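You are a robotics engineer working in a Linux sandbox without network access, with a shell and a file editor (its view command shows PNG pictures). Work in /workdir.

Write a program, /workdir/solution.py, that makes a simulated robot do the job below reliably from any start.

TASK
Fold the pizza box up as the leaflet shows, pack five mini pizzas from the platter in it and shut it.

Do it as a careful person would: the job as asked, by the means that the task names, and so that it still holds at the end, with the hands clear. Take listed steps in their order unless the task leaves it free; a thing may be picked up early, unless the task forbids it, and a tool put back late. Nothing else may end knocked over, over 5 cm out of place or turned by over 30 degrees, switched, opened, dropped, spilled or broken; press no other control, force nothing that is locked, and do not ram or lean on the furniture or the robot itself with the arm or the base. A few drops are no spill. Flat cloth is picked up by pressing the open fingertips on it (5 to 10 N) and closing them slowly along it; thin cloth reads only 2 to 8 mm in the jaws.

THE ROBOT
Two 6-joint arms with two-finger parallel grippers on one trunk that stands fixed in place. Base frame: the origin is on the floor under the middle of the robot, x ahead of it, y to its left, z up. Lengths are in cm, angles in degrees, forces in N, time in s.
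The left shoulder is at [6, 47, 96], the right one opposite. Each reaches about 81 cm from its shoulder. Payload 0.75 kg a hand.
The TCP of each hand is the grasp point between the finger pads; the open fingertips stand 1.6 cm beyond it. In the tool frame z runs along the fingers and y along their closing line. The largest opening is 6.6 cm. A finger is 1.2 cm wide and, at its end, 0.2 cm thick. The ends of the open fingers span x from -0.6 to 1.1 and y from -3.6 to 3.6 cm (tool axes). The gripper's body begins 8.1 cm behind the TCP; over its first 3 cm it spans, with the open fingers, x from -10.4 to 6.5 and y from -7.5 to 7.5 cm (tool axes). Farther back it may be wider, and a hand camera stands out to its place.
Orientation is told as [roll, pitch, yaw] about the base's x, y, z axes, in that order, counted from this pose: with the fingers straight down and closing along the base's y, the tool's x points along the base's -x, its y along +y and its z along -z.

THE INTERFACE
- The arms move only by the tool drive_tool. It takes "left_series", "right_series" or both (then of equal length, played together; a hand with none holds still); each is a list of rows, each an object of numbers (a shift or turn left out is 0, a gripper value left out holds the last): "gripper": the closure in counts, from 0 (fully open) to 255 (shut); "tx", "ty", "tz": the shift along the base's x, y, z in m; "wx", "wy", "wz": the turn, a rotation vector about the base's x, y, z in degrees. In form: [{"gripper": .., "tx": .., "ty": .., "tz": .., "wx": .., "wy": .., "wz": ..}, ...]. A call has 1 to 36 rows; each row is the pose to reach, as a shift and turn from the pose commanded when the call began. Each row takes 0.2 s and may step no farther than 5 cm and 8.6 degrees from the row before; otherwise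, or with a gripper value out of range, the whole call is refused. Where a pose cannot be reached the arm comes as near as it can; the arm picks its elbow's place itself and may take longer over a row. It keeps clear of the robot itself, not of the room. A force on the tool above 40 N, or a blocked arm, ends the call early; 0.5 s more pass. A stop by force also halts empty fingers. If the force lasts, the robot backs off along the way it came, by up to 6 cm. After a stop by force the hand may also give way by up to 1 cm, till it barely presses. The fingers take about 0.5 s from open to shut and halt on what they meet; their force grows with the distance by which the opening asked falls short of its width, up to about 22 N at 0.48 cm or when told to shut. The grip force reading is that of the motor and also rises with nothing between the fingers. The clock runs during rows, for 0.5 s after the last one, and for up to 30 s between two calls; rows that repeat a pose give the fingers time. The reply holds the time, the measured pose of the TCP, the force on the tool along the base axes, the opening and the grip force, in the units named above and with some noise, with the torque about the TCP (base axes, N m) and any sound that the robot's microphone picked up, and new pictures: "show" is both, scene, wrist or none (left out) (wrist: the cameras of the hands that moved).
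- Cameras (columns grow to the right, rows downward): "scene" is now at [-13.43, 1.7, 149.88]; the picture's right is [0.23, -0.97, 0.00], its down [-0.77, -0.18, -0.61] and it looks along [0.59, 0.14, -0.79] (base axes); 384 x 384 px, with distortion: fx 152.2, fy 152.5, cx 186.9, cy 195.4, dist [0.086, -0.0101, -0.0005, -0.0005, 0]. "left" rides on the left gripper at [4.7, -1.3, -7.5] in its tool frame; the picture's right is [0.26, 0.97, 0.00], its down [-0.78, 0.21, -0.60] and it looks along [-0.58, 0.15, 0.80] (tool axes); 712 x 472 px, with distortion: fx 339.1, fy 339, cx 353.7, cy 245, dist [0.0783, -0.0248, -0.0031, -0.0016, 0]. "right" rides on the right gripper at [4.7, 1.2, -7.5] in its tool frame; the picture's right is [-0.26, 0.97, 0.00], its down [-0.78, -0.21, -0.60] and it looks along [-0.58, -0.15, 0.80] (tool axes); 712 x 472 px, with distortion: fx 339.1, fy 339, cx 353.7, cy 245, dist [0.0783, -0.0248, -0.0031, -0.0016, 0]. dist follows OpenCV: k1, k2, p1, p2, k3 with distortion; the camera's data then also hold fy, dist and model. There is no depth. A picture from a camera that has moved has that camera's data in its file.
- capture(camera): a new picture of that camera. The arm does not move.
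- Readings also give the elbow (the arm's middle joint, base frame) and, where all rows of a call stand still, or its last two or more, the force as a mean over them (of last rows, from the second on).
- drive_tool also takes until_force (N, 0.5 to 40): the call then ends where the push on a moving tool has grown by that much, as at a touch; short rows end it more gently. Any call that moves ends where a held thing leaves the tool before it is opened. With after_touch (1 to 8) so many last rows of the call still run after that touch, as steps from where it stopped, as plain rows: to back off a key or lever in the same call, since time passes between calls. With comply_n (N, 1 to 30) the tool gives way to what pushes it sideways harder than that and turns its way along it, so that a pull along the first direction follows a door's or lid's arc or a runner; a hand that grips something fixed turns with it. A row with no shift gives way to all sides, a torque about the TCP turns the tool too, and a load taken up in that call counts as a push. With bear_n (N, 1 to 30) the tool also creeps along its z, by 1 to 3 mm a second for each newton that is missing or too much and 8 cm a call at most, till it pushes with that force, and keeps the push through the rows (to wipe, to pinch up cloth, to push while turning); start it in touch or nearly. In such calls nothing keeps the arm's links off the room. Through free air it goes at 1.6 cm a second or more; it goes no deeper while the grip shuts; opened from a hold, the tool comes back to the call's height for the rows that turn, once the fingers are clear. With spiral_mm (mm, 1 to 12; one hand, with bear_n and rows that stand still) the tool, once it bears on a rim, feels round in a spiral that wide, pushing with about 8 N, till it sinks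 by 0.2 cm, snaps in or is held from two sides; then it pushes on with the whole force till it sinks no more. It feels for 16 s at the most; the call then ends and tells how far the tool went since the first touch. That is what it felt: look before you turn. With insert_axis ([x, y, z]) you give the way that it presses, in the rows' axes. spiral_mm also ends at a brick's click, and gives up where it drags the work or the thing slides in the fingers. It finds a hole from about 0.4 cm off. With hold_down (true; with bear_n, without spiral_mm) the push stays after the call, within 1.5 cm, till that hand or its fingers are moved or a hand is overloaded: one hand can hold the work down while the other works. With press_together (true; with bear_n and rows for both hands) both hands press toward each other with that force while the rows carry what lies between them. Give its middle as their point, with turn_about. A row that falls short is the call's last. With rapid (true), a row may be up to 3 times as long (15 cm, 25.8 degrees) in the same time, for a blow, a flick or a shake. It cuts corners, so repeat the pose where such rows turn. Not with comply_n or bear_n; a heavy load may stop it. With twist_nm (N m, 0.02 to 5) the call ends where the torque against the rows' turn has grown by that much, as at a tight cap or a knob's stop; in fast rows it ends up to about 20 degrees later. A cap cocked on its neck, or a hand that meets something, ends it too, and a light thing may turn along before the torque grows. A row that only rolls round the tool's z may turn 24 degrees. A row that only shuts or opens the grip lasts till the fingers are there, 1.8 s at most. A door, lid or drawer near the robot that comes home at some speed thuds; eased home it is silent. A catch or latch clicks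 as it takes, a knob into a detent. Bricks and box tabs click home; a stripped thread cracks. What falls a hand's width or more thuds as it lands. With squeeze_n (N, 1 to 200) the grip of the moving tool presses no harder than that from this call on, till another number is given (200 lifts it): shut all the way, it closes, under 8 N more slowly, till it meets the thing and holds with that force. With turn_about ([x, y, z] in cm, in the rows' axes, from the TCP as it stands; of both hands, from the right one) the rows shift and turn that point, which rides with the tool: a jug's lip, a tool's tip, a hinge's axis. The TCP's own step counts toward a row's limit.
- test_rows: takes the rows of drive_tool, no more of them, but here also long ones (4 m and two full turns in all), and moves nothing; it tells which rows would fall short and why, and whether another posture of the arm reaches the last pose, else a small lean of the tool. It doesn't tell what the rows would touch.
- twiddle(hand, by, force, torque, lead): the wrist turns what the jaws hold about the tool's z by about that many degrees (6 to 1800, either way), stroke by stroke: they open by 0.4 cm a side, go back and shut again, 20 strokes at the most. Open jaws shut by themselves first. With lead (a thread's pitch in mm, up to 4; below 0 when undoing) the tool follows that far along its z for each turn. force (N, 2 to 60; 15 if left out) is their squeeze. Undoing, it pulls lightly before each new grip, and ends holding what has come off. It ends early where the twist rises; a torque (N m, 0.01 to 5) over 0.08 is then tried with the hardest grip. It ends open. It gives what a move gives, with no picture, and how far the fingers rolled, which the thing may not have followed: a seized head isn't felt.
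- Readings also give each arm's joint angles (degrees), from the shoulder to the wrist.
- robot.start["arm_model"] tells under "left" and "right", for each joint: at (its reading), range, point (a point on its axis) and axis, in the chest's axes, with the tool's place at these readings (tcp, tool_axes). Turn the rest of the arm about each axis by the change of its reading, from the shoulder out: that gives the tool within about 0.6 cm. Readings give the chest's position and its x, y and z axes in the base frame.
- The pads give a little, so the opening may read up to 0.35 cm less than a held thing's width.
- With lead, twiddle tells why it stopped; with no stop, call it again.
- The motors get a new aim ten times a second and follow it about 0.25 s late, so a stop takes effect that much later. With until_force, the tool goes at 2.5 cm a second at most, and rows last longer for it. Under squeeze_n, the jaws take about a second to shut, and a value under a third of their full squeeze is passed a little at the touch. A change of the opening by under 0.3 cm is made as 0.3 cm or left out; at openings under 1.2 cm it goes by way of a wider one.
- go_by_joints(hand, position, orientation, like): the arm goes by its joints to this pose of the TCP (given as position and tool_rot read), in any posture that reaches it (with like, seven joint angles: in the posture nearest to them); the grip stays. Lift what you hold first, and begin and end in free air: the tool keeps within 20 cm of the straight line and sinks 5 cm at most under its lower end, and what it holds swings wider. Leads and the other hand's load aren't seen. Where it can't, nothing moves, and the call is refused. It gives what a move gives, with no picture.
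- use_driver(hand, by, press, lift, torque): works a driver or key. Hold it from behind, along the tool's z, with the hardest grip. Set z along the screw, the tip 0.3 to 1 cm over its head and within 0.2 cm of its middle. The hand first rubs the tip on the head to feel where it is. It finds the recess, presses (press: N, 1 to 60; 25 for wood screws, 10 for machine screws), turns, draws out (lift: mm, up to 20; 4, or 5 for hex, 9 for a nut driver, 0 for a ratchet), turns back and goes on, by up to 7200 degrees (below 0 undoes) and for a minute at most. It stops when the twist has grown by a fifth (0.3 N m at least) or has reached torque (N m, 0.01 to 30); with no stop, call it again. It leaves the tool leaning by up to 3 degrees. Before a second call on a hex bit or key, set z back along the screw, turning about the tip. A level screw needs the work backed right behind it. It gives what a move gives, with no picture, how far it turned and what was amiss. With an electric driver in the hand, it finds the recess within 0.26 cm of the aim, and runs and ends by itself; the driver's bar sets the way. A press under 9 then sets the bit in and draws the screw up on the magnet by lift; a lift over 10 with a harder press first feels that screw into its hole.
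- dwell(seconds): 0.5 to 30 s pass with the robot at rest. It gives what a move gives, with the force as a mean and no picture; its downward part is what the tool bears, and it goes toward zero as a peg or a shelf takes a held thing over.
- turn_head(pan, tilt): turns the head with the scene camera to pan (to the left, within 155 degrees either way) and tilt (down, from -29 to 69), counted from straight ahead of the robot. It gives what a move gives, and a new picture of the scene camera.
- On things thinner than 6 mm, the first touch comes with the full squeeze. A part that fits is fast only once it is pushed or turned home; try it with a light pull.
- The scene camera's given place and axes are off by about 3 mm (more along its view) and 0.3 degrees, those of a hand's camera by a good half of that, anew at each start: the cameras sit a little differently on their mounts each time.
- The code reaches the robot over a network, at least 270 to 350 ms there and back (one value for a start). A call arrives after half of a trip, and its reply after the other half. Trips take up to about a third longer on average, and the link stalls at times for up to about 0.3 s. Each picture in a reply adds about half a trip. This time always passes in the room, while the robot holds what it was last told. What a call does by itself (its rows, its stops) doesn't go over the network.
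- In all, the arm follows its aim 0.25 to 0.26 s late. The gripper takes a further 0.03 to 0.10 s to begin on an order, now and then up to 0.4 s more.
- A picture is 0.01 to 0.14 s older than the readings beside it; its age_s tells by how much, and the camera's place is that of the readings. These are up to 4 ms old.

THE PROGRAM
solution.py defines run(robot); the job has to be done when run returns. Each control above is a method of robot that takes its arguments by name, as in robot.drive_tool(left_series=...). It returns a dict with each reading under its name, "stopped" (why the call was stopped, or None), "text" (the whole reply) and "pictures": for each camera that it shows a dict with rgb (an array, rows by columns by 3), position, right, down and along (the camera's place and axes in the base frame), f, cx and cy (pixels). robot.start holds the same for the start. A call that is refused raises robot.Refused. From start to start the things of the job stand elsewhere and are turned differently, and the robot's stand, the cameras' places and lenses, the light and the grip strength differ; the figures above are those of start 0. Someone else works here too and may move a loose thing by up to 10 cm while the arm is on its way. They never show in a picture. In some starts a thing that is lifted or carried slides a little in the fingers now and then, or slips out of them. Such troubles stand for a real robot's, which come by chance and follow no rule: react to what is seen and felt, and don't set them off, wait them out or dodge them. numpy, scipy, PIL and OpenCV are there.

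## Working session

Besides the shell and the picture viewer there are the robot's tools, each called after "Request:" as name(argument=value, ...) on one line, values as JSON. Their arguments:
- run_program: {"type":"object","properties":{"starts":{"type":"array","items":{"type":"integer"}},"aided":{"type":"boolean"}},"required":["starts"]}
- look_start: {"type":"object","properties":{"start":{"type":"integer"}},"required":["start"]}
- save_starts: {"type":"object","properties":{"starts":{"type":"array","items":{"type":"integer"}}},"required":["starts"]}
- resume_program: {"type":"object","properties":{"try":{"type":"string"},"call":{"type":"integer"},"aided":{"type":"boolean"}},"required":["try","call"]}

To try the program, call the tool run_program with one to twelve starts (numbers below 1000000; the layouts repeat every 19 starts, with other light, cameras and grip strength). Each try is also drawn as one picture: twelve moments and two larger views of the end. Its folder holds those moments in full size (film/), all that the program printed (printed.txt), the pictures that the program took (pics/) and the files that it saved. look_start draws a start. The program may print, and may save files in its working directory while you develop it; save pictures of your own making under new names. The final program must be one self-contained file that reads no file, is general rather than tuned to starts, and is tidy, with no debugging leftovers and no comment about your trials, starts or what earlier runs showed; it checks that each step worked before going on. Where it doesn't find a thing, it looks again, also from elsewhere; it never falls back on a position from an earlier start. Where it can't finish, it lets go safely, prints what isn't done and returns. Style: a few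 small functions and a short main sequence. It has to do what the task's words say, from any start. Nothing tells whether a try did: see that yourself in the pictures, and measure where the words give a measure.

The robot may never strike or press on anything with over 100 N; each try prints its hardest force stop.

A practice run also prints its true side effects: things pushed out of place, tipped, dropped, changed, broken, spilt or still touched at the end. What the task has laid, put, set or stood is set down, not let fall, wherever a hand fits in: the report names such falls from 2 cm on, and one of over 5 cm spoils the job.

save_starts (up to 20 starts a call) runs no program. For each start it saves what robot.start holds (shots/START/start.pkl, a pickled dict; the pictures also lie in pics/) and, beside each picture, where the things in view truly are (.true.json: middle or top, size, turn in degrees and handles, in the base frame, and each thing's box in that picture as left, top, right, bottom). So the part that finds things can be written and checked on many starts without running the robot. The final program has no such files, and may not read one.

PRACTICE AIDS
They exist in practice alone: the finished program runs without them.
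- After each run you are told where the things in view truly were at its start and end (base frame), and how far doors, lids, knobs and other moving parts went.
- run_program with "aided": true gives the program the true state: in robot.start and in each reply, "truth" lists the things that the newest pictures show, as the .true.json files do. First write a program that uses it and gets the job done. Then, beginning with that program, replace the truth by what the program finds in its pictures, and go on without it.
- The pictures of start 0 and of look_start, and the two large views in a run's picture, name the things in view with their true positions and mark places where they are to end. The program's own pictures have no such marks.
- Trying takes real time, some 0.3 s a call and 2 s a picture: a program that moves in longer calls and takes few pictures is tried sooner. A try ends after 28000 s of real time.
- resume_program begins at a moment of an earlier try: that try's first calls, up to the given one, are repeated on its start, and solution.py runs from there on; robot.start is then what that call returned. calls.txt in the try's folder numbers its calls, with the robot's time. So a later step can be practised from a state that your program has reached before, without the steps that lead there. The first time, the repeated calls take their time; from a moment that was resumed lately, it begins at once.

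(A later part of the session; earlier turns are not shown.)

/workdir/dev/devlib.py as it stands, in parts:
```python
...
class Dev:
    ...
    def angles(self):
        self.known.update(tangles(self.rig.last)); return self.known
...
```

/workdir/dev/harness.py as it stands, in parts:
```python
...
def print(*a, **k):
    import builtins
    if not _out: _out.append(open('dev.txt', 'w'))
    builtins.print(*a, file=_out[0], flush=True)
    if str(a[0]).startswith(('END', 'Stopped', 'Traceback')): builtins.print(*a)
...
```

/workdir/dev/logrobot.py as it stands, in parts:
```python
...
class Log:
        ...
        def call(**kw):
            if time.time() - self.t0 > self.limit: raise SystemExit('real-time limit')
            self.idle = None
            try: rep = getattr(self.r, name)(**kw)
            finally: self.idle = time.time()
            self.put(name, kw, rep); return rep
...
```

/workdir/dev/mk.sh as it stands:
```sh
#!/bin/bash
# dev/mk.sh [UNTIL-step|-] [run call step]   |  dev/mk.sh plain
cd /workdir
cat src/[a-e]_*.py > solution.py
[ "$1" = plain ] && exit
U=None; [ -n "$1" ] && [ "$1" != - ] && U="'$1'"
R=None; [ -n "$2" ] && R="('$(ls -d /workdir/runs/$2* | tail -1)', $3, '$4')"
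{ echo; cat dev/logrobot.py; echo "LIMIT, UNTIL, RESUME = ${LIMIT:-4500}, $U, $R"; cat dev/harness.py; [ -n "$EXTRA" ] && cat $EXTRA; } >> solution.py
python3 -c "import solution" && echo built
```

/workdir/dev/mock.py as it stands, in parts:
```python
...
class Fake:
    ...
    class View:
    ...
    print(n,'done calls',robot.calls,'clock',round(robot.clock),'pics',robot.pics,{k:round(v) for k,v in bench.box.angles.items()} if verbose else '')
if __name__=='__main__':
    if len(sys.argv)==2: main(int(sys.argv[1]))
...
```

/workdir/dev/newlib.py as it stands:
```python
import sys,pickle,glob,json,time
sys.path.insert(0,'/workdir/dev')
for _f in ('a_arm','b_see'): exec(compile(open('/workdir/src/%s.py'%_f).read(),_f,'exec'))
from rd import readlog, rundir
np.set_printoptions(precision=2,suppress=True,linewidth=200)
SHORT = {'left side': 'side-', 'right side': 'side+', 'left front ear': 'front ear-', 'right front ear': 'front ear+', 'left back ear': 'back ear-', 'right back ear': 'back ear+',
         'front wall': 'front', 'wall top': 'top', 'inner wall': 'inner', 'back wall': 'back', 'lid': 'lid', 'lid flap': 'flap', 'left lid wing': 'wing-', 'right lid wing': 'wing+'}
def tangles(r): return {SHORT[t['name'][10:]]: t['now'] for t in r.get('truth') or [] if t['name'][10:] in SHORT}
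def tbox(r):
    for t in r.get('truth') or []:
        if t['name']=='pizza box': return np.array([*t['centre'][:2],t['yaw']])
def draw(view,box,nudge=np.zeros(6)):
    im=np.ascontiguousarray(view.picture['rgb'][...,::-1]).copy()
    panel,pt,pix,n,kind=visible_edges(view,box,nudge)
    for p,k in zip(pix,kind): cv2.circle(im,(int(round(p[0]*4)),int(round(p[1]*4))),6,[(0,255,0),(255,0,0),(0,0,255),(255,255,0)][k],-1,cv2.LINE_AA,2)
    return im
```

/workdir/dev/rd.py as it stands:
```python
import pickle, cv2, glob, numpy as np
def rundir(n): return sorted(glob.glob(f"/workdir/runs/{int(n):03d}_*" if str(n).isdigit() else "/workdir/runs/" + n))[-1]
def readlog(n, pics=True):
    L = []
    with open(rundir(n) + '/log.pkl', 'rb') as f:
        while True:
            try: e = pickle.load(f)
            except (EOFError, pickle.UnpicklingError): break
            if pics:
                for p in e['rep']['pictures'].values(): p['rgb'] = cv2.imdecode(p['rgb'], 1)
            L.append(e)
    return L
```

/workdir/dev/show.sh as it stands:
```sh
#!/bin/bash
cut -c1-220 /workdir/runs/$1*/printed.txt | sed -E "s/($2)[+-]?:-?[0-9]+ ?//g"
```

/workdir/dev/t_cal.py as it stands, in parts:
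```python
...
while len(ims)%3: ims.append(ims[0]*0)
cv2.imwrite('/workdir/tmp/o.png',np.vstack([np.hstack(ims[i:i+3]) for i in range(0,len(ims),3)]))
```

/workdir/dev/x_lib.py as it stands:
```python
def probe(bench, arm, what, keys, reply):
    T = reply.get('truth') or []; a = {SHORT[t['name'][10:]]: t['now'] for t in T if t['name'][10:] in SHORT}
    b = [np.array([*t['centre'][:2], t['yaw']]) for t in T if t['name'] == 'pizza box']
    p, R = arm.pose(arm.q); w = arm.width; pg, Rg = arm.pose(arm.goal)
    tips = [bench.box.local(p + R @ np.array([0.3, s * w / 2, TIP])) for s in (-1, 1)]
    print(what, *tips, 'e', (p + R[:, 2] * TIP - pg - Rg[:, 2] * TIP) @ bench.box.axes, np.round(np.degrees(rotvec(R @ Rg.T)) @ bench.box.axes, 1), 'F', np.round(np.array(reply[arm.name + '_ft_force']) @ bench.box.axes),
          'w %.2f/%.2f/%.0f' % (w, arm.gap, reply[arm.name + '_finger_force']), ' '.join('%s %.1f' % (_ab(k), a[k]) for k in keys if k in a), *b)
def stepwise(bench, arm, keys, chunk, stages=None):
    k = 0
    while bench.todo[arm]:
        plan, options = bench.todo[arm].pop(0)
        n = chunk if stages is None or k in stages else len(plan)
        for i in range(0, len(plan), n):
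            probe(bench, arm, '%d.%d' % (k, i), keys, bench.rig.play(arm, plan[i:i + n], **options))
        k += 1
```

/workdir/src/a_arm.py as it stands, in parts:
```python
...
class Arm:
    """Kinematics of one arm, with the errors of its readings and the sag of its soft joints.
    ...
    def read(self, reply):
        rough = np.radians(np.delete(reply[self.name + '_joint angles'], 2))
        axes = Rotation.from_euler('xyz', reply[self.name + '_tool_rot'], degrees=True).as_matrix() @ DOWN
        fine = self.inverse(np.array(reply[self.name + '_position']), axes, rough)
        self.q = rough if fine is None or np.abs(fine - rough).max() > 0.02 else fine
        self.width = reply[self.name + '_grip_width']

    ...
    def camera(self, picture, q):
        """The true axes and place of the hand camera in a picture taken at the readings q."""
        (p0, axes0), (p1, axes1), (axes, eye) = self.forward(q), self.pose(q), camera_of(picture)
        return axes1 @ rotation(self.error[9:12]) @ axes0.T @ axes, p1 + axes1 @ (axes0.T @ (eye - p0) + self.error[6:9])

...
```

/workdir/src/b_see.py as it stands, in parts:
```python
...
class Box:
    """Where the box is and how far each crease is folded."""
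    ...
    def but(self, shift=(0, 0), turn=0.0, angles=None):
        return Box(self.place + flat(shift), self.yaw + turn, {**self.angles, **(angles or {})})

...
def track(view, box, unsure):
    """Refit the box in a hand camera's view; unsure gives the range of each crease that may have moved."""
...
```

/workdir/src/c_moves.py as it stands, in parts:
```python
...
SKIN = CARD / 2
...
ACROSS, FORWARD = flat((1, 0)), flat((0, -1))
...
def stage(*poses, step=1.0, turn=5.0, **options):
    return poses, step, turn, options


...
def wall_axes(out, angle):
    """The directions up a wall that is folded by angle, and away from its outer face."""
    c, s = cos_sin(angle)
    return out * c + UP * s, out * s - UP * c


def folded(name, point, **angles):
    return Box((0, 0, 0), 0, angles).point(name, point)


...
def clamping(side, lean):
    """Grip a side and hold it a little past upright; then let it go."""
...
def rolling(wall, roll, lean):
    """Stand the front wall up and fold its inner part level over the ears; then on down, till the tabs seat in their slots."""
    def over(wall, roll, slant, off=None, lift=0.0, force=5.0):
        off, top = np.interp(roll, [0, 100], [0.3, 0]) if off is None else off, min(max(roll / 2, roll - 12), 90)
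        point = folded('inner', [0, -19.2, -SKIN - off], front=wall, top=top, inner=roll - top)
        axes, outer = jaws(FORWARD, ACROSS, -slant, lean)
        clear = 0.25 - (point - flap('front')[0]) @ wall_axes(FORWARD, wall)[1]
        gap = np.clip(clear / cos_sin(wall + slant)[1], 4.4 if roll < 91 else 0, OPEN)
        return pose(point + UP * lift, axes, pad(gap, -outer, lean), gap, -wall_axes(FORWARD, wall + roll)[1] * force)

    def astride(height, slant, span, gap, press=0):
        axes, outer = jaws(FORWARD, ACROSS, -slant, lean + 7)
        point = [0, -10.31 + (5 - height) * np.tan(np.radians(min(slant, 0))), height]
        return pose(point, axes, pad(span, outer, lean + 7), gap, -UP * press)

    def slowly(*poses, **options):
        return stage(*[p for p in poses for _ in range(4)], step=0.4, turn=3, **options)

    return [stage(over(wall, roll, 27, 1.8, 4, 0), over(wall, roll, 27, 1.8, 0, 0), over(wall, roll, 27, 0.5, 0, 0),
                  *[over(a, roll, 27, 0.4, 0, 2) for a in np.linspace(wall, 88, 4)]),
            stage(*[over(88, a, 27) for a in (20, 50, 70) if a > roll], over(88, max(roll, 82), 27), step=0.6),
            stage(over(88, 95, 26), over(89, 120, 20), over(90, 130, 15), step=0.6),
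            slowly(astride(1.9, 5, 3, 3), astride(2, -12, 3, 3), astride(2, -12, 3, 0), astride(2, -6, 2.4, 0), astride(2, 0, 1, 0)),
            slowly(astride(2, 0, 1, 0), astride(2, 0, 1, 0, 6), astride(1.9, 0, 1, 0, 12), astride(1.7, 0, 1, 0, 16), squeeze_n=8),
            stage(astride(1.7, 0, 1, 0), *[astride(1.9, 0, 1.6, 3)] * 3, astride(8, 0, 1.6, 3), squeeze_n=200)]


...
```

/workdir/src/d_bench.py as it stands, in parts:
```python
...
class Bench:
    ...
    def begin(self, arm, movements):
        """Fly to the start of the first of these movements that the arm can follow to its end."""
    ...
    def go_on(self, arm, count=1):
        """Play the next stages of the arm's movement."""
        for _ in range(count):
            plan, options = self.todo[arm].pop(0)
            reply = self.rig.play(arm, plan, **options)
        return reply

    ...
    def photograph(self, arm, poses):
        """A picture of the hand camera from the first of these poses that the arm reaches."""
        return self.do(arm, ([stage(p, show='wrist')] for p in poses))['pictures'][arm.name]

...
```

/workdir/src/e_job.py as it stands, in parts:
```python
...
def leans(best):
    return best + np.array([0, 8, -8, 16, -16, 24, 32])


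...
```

```bash
cd /workdir; for r in 022 024 025; do echo == $r; sed -n '/^def run/,$p' runs/${r}_start12/solution.py | tail -22 | cut -c1-230; dev/show.sh $r 'back|lid|flap|wing|bear' | grep -v "^ *$" | tail -16 | sed -E 's/\| box.*t0//; s/l \[[^|]*\| r/r/' | cut -c1-170; done
```

```text
== 022
def run(robot):
    D = Dev(robot, 1500, '/workdir/runs/020_start12/fears.pkl'); L, Rr, box = D.L, D.R, D.box
    D.known.update({'side+': 71, 'side-': 74})
    far = ('inner', (0, -20.2))
    for _ in range(3):
        stroke(D, Rr, 'front', (0, -10.16), (0, -1), (1, 0), 10.04, 5, 88, beta=20, pre=4, k0=0.5, far=far)
        if D.ang('front') > 25: break
    else: return
    unhold(D, L); grasp(D, L, 1, 4, 25); D.mark('front')
    roll(D, Rr, 5, [(88, 20, 27), (88, 50, 27), (88, 70, 27), (88, 82, 27)]); D.mark('roof')
    ungrasp(D, L, 1); grasp(D, L, -1, 4, 25); D.mark('second')
    roll(D, Rr, 5, [(88, 95, 26), (88, 110, 24), (89, 122, 20), (90, 135, 15), (90, 150, 10), (90, 165, 5), (90, 180, 0)], approach=False)
    ungrasp(D, L, -1); D.fly({L: at(box, [0, 14, 14], tool(-90, 25), 6.6), Rr: at(box, [0, -20, 14], tool(80, 25), 6.6)}, 'away', show='both'); D.mark('rolled')
MARK second 20
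21 roll 88 95 | r [ 0.04 -6.04  4.95] e[ 0.04  0.05 -0.08] F[-6 -4  6] w4.9/1 fear+:90 fear-:90 front:90 inner:10 side+:89 side-:92 top:85
22 roll 88 110 | r [ 0.03 -6.26  3.96] e[ 0.03 -0.03 -0.05] F[-7 -5  7] w4.6/1 fear+:90 fear-:90 front:90 inner:13 side+:90 side-:92 top:97
23 roll 89 122 | r [ 0.11 -6.41  3.31] e[0.11 0.01 0.05] F[-7 -5  7] w4.3/1 fear+:90 fear-:90 front:90 inner:23 side+:90 side-:92 top:98
stopped: stopped in row 1 (right hand): the held thing left the tool; the commanded pose is now the measured one
24 roll 90 135 | r [ 0.21 -6.78  2.7 ] e[0. 0. 0.] F[4 5 4] w3.6/2 fear+:90 fear-:90 front:90 inner:34 side+:90 side-:92 top:98
stopped: stopped in row 2 (right hand): the held thing left the tool; the commanded pose is now the measured one
25 roll 90 150 | r [ 0.19 -7.28  2.39] e[0. 0. 0.] F[-2 -2  2] w3.0/2 fear+:90 fear-:90 front:90 inner:45 side+:90 side-:92 top:97
26 roll 90 165 | r [ 0.3  -7.87  2.14] e[0.3  0.33 0.57] F[-4 -4  9] w2.2/7 fear+:90 fear-:90 front:90 inner:58 side+:90 side-:92 top:98
27 roll 90 180 | r [ 0.22 -7.99  2.1 ] e[0.22 0.7  0.71] F[-3 -2  8] w2.1/22 fear+:90 fear-:90 front:90 inner:59 side+:90 side-:92 top:98
28 squeeze | r [ 0.22 -8.01  2.11] e[0.22 0.64 0.72] F[-3 -4  8] w2.1/21 fear+:90 fear-:90 front:90 inner:59 side+:90 side-:92 top:98
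29 open | r [-0.1  -7.84  1.48] e[-0.1   0.37  0.09] F[-4 -4  4] w3.0/1 fear+:90 fear-:90 front:90 inner:60 side+:90 side-:92 top:97
30 up | r [-0.33 -8.24  8.27] e[-0.33 -0.08 -0.12] F[ 0  1 -4] w3.1/0 fear-:89 front:52 inner:32 side+:72 side-:92 top:57
31 ungrasp | l [-7.89  4.8   7.74] e[-0.1   0.19 -0.16] F[ 1  0 -4] w5.0/0 fear-:76 front:52 inner:32 side+:72 side-:74 top:57
34 away | r [ -3.29 -19.35  14.12] e[ 0.06 -0.04  0.12] F[ 7  5 -1] w6.6/0 fear+:74 fear-:76 front:52 inner:32 
MARK rolled 34
== 024
def run(robot):
    D = Dev(robot, 1500, '/workdir/runs/022_start12/second.pkl'); L, Rr, box = D.L, D.R, D.box
    roll(D, Rr, 5, [(88, 95, 26), (89, 120, 20), (90, 130, 15)], approach=False)
    z = 1.9
    tuck(D, Rr, 12, [(z, 5, 3.0, {}), (z + 0.1, -12, 3.0, {})] + [(z + 0.1, b, 0, {}) for b in (-12, -6, 0, 5, 10, 15, 5, 0, -6, -12, 0)] + [(z, 0, 3, {}), (8, 0, 3, {})])
    ungrasp(D, L, -1); D.fly({L: at(box, [0, 14, 14], tool(-90, 25), 6.6), Rr: at(box, [0, -20, 14], tool(80, 25), 6.6)}, 'away', show='both'); D.mark('rolled')
7 tuck 2.0 -12 0.0 | r [ 0.24 -7.97  1.65] e[0.24 0.13 0.26] F[-5 -8  7] w2.3/23 fear-:90 front:90 inner:79 side+:90 side-:92 top:84
8 tuck 2.0 -6 0.0 | r [ 0.42 -9.11  1.93] e[ 0.42 -0.25  0.11] F[ 9 11 -3] w0.9/23 fear-:90 front:90 inner:111 side+:90 side-:92 top:69
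9 tuck 2.0 0 0.0 | r [ 0.07 -9.35  1.95] e[ 0.07 -0.07 -0.05] F[ 8 10 -3] w0.8/23 fear-:90 front:90 inner:112 side+:89 side-:92 top:68
10 tuck 2.0 5 0.0 | r [-0.   -9.32  1.98] e[-0.   -0.04 -0.11] F[ 8  9 -3] w0.9/24 fear-:90 front:90 inner:112 side+:89 side-:92 top:68
11 tuck 2.0 10 0.0 | r [-0.03 -9.32  2.01] e[-0.03 -0.04 -0.17] F[ 6  9 -1] w1.1/23 fear-:90 front:90 inner:112 side+:89 side-:92 top:66
12 tuck 2.0 15 0.0 | r [-0.03 -9.1   2.17] e[-0.03 -0.01 -0.16] F[ 6  9 -4] w1.3/23 fear-:90 front:90 inner:111 side+:89 side-:92 top:62
13 tuck 2.0 5 0.0 | r [ 0.18 -9.16  1.95] e[ 0.18 -0.19 -0.16] F[-6 -8  5] w1.0/23 fear-:90 front:90 inner:108 side+:89 side-:92 top:70
14 tuck 2.0 0 0.0 | r [ 0.22 -9.21  1.85] e[ 0.22 -0.05 -0.15] F[-6 -9  4] w0.9/23 fear-:90 front:90 inner:108 side+:89 side-:92 top:70
15 tuck 2.0 -6 0.0 | r [ 0.13 -9.4   1.81] e[ 0.13  0.13 -0.08] F[-6 -7  4] w0.9/23 fear-:90 front:90 inner:109 side+:88 side-:92 top:71
16 tuck 2.0 -12 0.0 | r [ 0.09 -9.31  1.76] e[0.09 0.39 0.02] F[-5 -7  3] w1.1/23 fear-:90 front:90 inner:109 side+:88 side-:92 top:71
17 tuck 2.0 0 0.0 | r [ 0.05 -9.41  1.75] e[ 0.05 -0.21 -0.25] F[ 7  8 -3] w0.8/24 fear-:90 front:90 inner:111 side+:88 side-:92 top:69
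18 tuck 1.9 0 3.0 | r [-0.05 -7.32  1.47] e[-0.05 -0.14 -0.43] F[-4 -8  1] w3.0/4 fear-:90 front:88 inner:87 side+:88 side-:92 top:66
19 tuck 8.0 0 3.0 | r [-0.03 -7.32  7.88] e[-0.03 -0.05 -0.12] F[ 2  2 -5] w2.9/0| box [ 0.1 -0.6  0.3] -1 t1 fear-:90 front:53 inner:58 side+:82 side-:92 top:50
20 ungrasp | l [-7.88  4.82  7.61] e[-0.11  0.2  -0.27] F[ 1  0 -4] w5.0/0 fear-:80 front:52 inner:57 side+:80 side-:81 top:50
23 away | r [ -3.38 -19.31  14.11] e[-0.04  0.01  0.11] F[ 7  5 -1] w6.5/0 fear+:80 fear-:80 front:52 inner:57 
MARK rolled 23
== 025
def run(robot):
    D = Dev(robot, 1500, '/workdir/runs/022_start12/second.pkl'); L, Rr, box = D.L, D.R, D.box
    roll(D, Rr, 5, [(88, 95, 26), (89, 120, 20), (90, 130, 15)], approach=False)
    z = 1.9
    tuck(D, Rr, 12, [(z, 5, 3.0, {}), (z + 0.1, -12, 3.0, {})] + [(z + 0.1, b, 0, {}) for b in (-12, -6, 0)])
    D.mark('closed')
    p, R = Rr.pose(Rr.goal)
    D.go(Rr, [(p, R, 0.0)] * 4, 'light', squeeze_n=8)
    for dz, f in ((0, 6), (0.1, 12), (0.3, 16), (0.6, 18)):
        D.go(Rr, [(p - UP * dz, R, 0.0, -UP * f)] * 2, 'press %d' % f)
    D.go(Rr, [(p - UP * 0.6, R, 0.0, -UP * 18)] * 4, 'hard', squeeze_n=200)
    print(D.rig.last['text'][-600:])
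    tuck(D, Rr, 12, [(z, 0, 3, {}), (8, 0, 3, {})])
    ungrasp(D, L, -1); D.fly({L: at(box, [0, 14, 14], tool(-90, 25), 6.6), Rr: at(box, [0, -20, 14], tool(80, 25), 6.6)}, 'away', show='both'); D.mark('rolled')
right_ft_force: [-4.5, -4.6, 15.8]
right_mean force: [-2.67, -3.43, 15.89]
right_torque: [0.22, -0.09, -0.02]
right_grip_width: 0.86
right_finger_force: 23.4
right_joint angles: [54.7, 52.6, 0.0, 64.9, -12.7, 58.7, 62.0]
right_elbow: [21.9, -24.59, 109.5]
right joints allow a turn about the tool's z of: [110.0, -230.0]
chest position: [-0.02, -0.01, 96.0]
chest axes: [[1.0, 0.0, 0.0002], [0.0, 1.0, 0.0], [-0.0002, 0.0, 1.0]]
head pan, tilt: [-8.0, 59.3]
16 tuck 1.9 0 3.0 | r [ 0.08 -7.1   2.1 ] e[0.08 0.07 0.2 ] F[-3 -5 -2] w3.0/0 fear-:90 front:90 inner:99 side+:89 side-:92 top:80
17 tuck 8.0 0 3.0 | r [-0.02 -7.15  7.85] e[-0.02  0.02 -0.15] F[ 1  2 -3] w3.0/0 fear-:90 front:90 inner:99 side+:89 side-:92 top:80
18 ungrasp | l [-7.78  4.67  7.64] e[ 0.    0.05 -0.24] F[-1  0 -4] w5.0/0 fear-:90 front:90 inner:99 side+:89 side-:92 top:80
21 away | r [ -3.43 -19.33  13.99] e[-0.08 -0.02 -0.01] F[ 5  5 -1] w6.6/0 fear+:90 fear-:90 front:90 inner:99 
MARK rolled 21
```

```bash
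cd /workdir; cat > dev/t_look.py <<'EOF'
"""t_look.py RUN call...: redo the looks that ended at these calls (all their views), print and draw."""
from newlib import *
import os
def looks(run):
    L=readlog(run); base=int(os.environ.get('BASE',0)); out=[]; cur=None
    for e in L:
        if 'look' in e['note']: cur=e['note']
        for h,pic in e['rep']['pictures'].items():
            if h!='scene' and cur and e['n'] and h==cur['args'][0]:
                S=cur['look']; arm=Arm(h,e['rep']); arm.error=S['arms'][h=='right']['error']
                out.append((e['n']+base,View(pic,*arm.camera(pic,arm.q)),Box(*S['boxes'][0]),S['guesses'],tangles(e['rep']),tbox(e['rep'])))
    return out
def redo(view,box,guesses):
    return max((track(view,box.but(angles={n:g[n][0] for n in g}),{n:g[n][1:] for n in g}) for g in guesses),key=lambda f:f.count)
if __name__=='__main__':
    want=list(map(int,sys.argv[2:])); ims=[]
    for n,view,box,guesses,ta,tb in looks(sys.argv[1]):
        if n in want:
            f=redo(view,box,guesses); print(n,f.count,round(f.agreement,2),f.box.place,round(f.box.yaw,1),tb,' '.join('%s %.0f/%.0f'%(k,f.box.angles[k],v) for k,v in ta.items() if abs(f.box.angles[k]-v)>3))
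            im=cv2.resize(draw(view,f.box,f.nudge),None,fx=0.6,fy=0.6,interpolation=cv2.INTER_AREA); cv2.putText(im,str(n),(4,16),0,0.6,(0,255,255),2); ims.append(im)
    while len(ims)%3: ims.append(ims[0]*0)
    cv2.imwrite('/workdir/tmp/o.png',np.vstack([np.hstack(ims[i:i+3]) for i in range(0,len(ims),3)]))
EOF
cd dev; BASE=53 python3 t_look.py 041_start12 60 101 113 126 140 142 144 161 163 159 160
```

```text
60 53 0.2 [41.65  6.03 74.1 ] 0.6 [41.5  5.5  0. ] 
101 42 0.66 [41.89  6.22 74.1 ] 2.8 [41.5  5.7  2. ] top 9/6 inner 0/4 front ear- -7/-10 front ear+ -7/-1 side+ 75/71 back ear+ -7/-1
113 73 0.37 [41.68  6.29 74.1 ] 2.3 [41.6  5.7  2. ] top 9/6 inner 0/4 front ear- -7/-10 front ear+ -7/-1 side+ 75/71
126 81 0.12 [41.75  6.28 74.1 ] 2.3 [41.6  5.7  2. ] back ear- 95/90 side+ 74/71 top 9/6
140 83 0.49 [41.52  6.32 74.1 ] 2.0 [41.6  5.7  2. ] back ear- 95/90 side- 74/71 side+ 74/67 inner 0/7 front ear- 67/74
142 26 0.0 [42.12  6.33 74.1 ] 2.2 [41.6  5.7  2. ] back ear- 95/90 side- 74/71 side+ 74/67 front 68/37 front ear- 67/74 front ear+ 75/72
144 59 0.18 [41.54  6.3  74.1 ] 2.1 [41.6  5.7  2. ] back ear- 95/90 side- 74/71 side+ 74/67 front 54/37 front ear- 67/74 inner 0/7 front ear+ 75/72
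161 109 0.69 [41.3   6.43 74.1 ] 2.0 [41.4  5.9  2. ] inner 36/64 top 54/39 front ear- 74/77 front 49/52 front ear+ 74/78 back ear- 95/90
```

View /workdir/tmp/o.png

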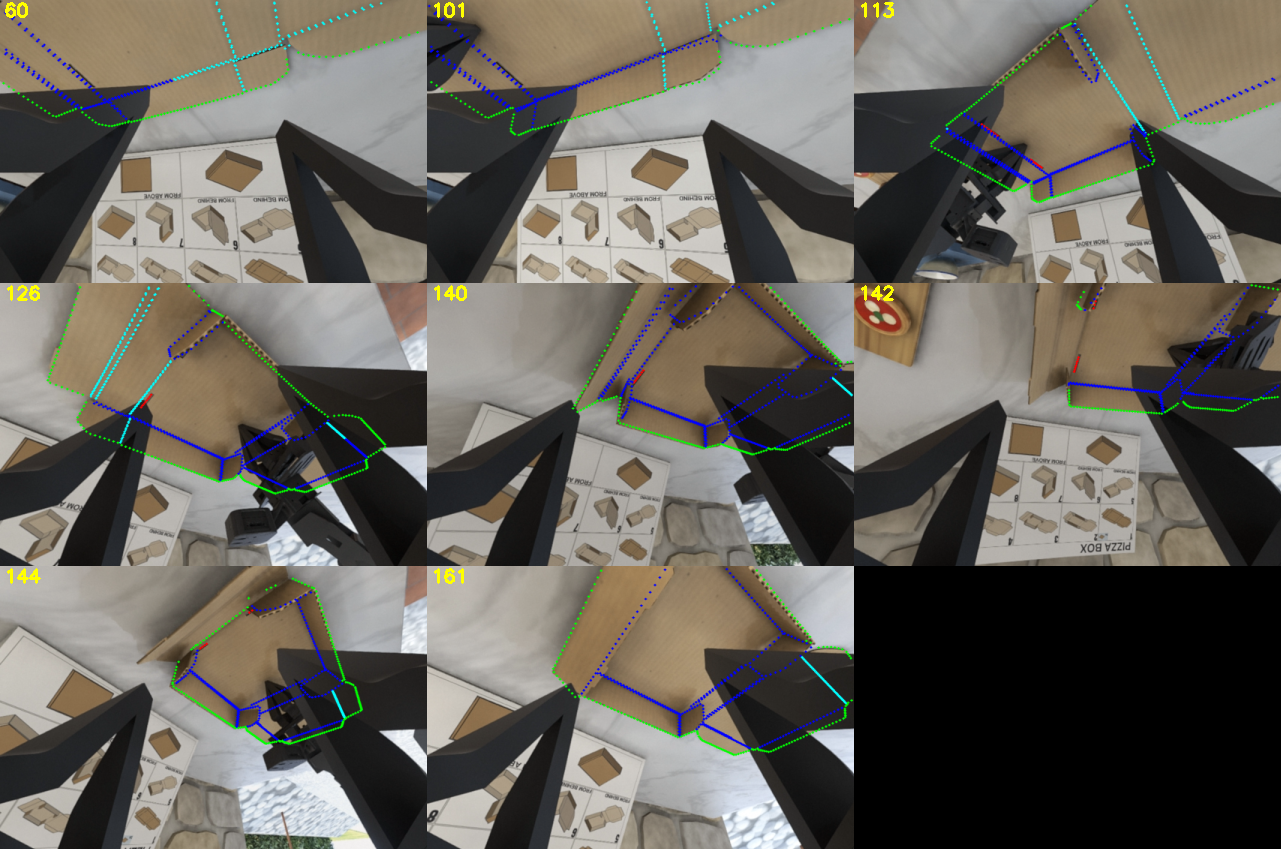

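```bash
cd /workdir; python3 - <<'EOF'
p='src/c_moves.py'; s=open(p).read()
s=s.replace("""        point = folded('inner', [0, -19.2, -SKIN - off], front=wall, top=top, inner=roll - top)
""","""        lever = np.interp(roll, [25, 55, 105, 130], [3.5, 1.9, 1.9, 3.2])
        point = folded('inner', [0, -15.64 - lever, -SKIN - off], front=wall, top=top, inner=roll - top)
""")
s=s.replace("-wall_axes(FORWARD, wall + roll)[1] * force)","-wall_axes(FORWARD, wall + roll)[1] * force * 3.5 / lever)")
s=s.replace("stage(over(88, 95, 26), over(89, 120, 20)","stage(over(88, 95, 26), over(88, 108, 24), over(89, 120, 20)")
s=s.replace("[over(88, a, 27) for a in (20, 50, 70) if a > roll]","[over(88, a, 27) for a in (25, 40, 55, 70) if a > roll]")
open(p,'w').write(s)
EOF
cat dev/x_lib.py > tmp/x.py; cat >> tmp/x.py <<'EOF'
def roll_front(bench):
    K = ['front', 'top', 'inner', 'side-', 'side+', 'front ear-', 'front ear+']
    def clamp(side):
        bench.begin(bench.left, (clamping(side, lean) for lean in leans(25))); bench.go_on(bench.left)
    def some(count, chunk):
        rest = bench.todo[bench.right][count:]; del bench.todo[bench.right][count:]
        stepwise(bench, bench.right, K, chunk); bench.todo[bench.right] = rest
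    angles = bench.box.angles
    clamp(1)
    bench.begin(bench.right, (rolling(angles['front'] - 3, angles['top'] + angles['inner'], lean) for lean in leans(5)))
    bench.go_on(bench.right); some(1, 4)
    clamp(-1)
    some(1, 3); some(1, 8); some(2, 4)
STEPS = [roll_front]
EOF
EXTRA=tmp/x.py dev/mk.sh - 041_start12 144 roll_front
```

```text
built
```

Request:
resume_program(try="041_start12", call=144, aided=true)

```text
start 12: the program ran to its end; ended at 460 s after 29 calls; force stops 0; side effects: none; picture: runs/042_start12/film.png
truly, at the start (base frame, cm): pizza box middle [40.1, 6.6, 74.1], turned -1.0 degrees; mini pizza middle [35.9, -25.5, 76.0], turned -84.0 degrees; pizza box inside top [40.1, 6.8, 74.3], turned -1.0 degrees; mini pizza middle [43.7, -29.0, 76.0], turned 136.0 degrees; mini pizza middle [28.6, -31.5, 76.0], turned -14.0 degrees; mini pizza middle [44.2, -38.4, 76.0], turned 66.0 degrees; mini pizza middle [36.4, -35.0, 76.0], turned -154.0 degrees; pizza box left front ear middle [27.9, -5.9, 74.1], turned to -0.0 degrees (shut 90.0, open 0.0); pizza box left side middle [28.1, 6.8, 74.1], turned to 0.0 degrees (shut 90.0, open 0.0); pizza box front wall middle [39.9, -6.0, 74.1], turned to -0.0 degrees (shut 90.0, open 0.0); pizza box wall top middle [39.9, -8.7, 74.1], turned to -0.0 degrees (shut 90.0, open 0.0); pizza box inner wall middle [39.9, -11.4, 74.1], turned to 0.0 degrees (shut 90.0, open 0.0); pizza box left back ear middle [28.3, 19.3, 74.1], turned to 0.0 degrees (shut 90.0, open 0.0); pizza box right front ear middle [52.0, -6.3, 74.1], turned to -0.0 degrees (shut 90.0, open 0.0); pizza box back wall middle [40.3, 19.2, 74.1], turned to -0.0 degrees (shut 90.0, open 0.0); pizza box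 right side middle [52.2, 6.4, 74.1], turned to 0.0 degrees (shut 90.0, open 0.0)
truly, at the end (base frame, cm): pizza box middle [41.7, 6.1, 74.2], turned 3.0 degrees; mini pizza middle [35.9, -25.5, 76.0], turned -84.0 degrees; pizza box inside top [41.7, 6.3, 74.3], turned 3.0 degrees; mini pizza middle [43.7, -29.0, 76.0], turned 136.0 degrees; mini pizza middle [28.6, -31.5, 76.0], turned -14.0 degrees; mini pizza middle [44.2, -38.4, 76.0], turned 66.0 degrees; mini pizza middle [36.4, -35.0, 76.0], turned -154.0 degrees; pizza box left lid wing middle [29.3, 30.5, 74.2], turned to 0.0 degrees (shut 90.0, open 0.0); platter middle [38.1, -31.1, 74.6], turned 66.0 degrees; pizza box lid middle [40.4, 30.7, 74.1], turned to 0.0 degrees (shut 90.0, open 0.0); pizza box left back ear middle [33.6, 15.5, 77.1], turned to 90.0 degrees (shut 90.0, open 0.0); pizza box lid flap middle [39.8, 42.3, 74.2], turned to 0.0 degrees (shut 90.0, open 0.0); pizza box back wall middle [41.1, 18.7, 74.2], turned to -0.0 degrees (shut 90.0, open 0.0); pizza box right back ear middle [48.9, 16.2, 77.2], turned to 92.8 degrees (shut 90.0, open 0.0); pizza box right lid wing middle [51.5, 31.6, 74.2], turned to 0.0 degrees (shut 90.0, open 0.0); pizza box left side middle [31.5, 5.6, 76.5], turned to 76.3 degrees (shut 90.0, open 0.0)
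truly, parts that move: pizza box left front ear turns from 90 (shut) to 0 (open) degrees: -0 at the start, -22 to 142.5 on the way, 76.8 at the end; pizza box left side turns from 90 (shut) to 0 (open) degrees: 0 at the start, 0 to 145.4 on the way, 76.3 at the end; pizza box front wall turns from 90 (shut) to 0 (open) degrees: -0 at the start, -0 to 90.7 on the way, 51.5 at the end; pizza box wall top turns from 90 (shut) to 0 (open) degrees: -0 at the start, -0 to 87.3 on the way, 45.5 at the end; pizza box inner wall turns from 90 (shut) to 0 (open) degrees: 0 at the start, 0 to 104.7 on the way, 55.8 at the end; pizza box left back ear turns from 90 (shut) to 0 (open) degrees: 0 at the start, -22 to 171.1 on the way, 90 at the end; pizza box right front ear turns from 90 (shut) to 0 (open) degrees: -0 at the start, -4.2 to 139 on the way, 78.2 at the end; pizza box back wall turns from 90 (shut) to 0 (open) degrees: -0 at the start, -0 to -0 on the way, -0 at the end
END [41.7  6.1  3. ] wing- 0 lid 0 be- 90 flap 0 back -0 be+ 93 wing+ 0 side- 76
```

```bash
cd /workdir; cut -c1-230 runs/042*/dev.txt | sed -E 's/ e \[[^]]*\] \[[^]]*\]//; s/\[[-0-9. ]*\]$//'
```

```text
== roll_front at #144
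0.0 [ -0.07 -12.47   6.83] [-0.11 -8.58  8.82] F [-4. -6.  4.] w 4.37/4.40/0 front 90.4 top 15.0 inner 11.8 side- 70.5 side+ 91.9 fe- 94.3 fe+ 89.8 
0.4 [ -0.19 -11.56   5.18] [-0.21 -7.62  7.26] F [-1. -1.  8.] w 4.45/4.40/2 front 90.5 top 34.6 inner 20.1 side- 71.3 side+ 92.0 fe- 102.7 fe+ 90.0 
0.8 [ -0.22 -11.23   4.01] [-0.23 -7.23  6.1 ] F [-1. -0. 12.] w 4.52/4.40/4 front 87.9 top 60.8 inner 20.1 side- 79.0 side+ 92.0 fe- 110.4 fe+ 90.0 
0.0 [  0.15 -10.57   3.61] [ 0.12 -7.64  4.89] F [-12.  -9.  15.] w 3.20/3.16/3 front 78.5 top 86.8 inner 24.1 side- 92.1 side+ 89.9 fe- 102.5 fe+ 89.5 
0.3 [  0.53 -10.4    3.7 ] [ 0.48 -7.06  4.78] F [-15. -14.  21.] w 3.51/3.60/0 front 80.5 top 87.3 inner 23.1 side- 92.1 side+ 90.0 fe- 102.7 fe+ 90.6 
0.6 [  0.67 -10.32   3.82] [ 0.61 -6.98  4.75] F [-16. -14.  22.] w 3.47/3.60/0 front 81.1 top 86.6 inner 23.7 side- 92.1 side+ 89.9 fe- 102.8 fe+ 91.1 
0.0 [  0.92 -10.08   4.37] [ 0.85 -6.71  4.73] F [-14. -18.  24.] w 3.39/3.00/8 front 82.8 top 78.6 inner 34.8 side- 92.0 side+ 88.8 fe- 102.5 fe+ 90.5 
0.8 [ 0.87 -9.81  4.8 ] [ 0.85 -6.7   4.25] F [-7. -7. 21.] w 3.16/3.00/3 front 88.2 top 50.7 inner 74.5 side- 92.1 side+ 84.7 fe- 102.0 fe+ 90.8 
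0.16 [ 0.88 -9.52  4.68] [ 0.88 -7.77  4.55] F [ 1.  1. 14.] w 1.76/0.00/23 front 90.7 top 40.1 inner 97.8 side- 92.0 side+ 85.1 fe- 98.4 fe+ 92.3 
0.24 [ 0.89 -9.53  4.66] [ 0.88 -8.2   4.71] F [ 2.  5. 12.] w 1.33/0.00/23 front 90.6 top 40.3 inner 104.7 side- 92.0 side+ 85.5 fe- 96.0 fe+ 91.7 
0.0 [ 0.88 -9.59  4.57] [ 0.87 -8.23  4.62] F [2. 3. 8.] w 1.36/0.00/8 front 89.6 top 51.5 inner 98.4 side- 91.9 side+ 86.3 fe- 89.6 fe+ 90.9 
0.4 [ 0.66 -9.68  3.18] [ 0.65 -8.47  3.21] F [ 0.  1. 13.] w 1.21/0.00/7 front 89.1 top 73.4 inner 98.1 side- 91.8 side+ 88.1 fe- 89.6 fe+ 89.7 
0.8 [ 0.6  -9.71  2.84] [ 0.59 -8.42  2.87] F [ 3.  4. 14.] w 1.29/0.00/7 front 89.1 top 73.4 inner 98.1 side- 91.8 side+ 88.2 fe- 89.6 fe+ 89.6 
0.12 [ 0.56 -9.7   2.54] [ 0.55 -8.41  2.57] F [ 3.  5. 18.] w 1.29/0.00/9 front 89.1 top 73.3 inner 98.3 side- 91.8 side+ 88.2 fe- 89.6 fe+ 89.6 
1.0 [  0.49 -10.72   2.62] [ 0.49 -7.68  2.64] F [-5. -6.  4.] w 3.04/3.00/1 front 88.2 top 67.5 inner 90.9 side- 91.8 side+ 87.8 fe- 89.6 fe+ 89.4 
1.4 [  0.18 -10.62   4.94] [ 0.16 -7.58  4.96] F [ 1.  0. -3.] w 3.04/3.00/1 front 80.6 top 53.9 inner 64.8 side- 92.0 side+ 86.7 fe- 89.5 fe+ 88.5 
1.8 [  0.31 -10.88   8.21] [ 0.3  -7.88  8.22] F [ 1.  2. -5.] w 3.00/3.00/0 front 51.8 top 45.7 inner 56.0 side- 92.0 side+ 75.8 fe- 89.5 fe+ 78.5 
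END [41.7  6.1  3. ] wing- 0 lid 0 be- 90 flap 0 back -0 be+ 93 wing+ 0 side- 76
```

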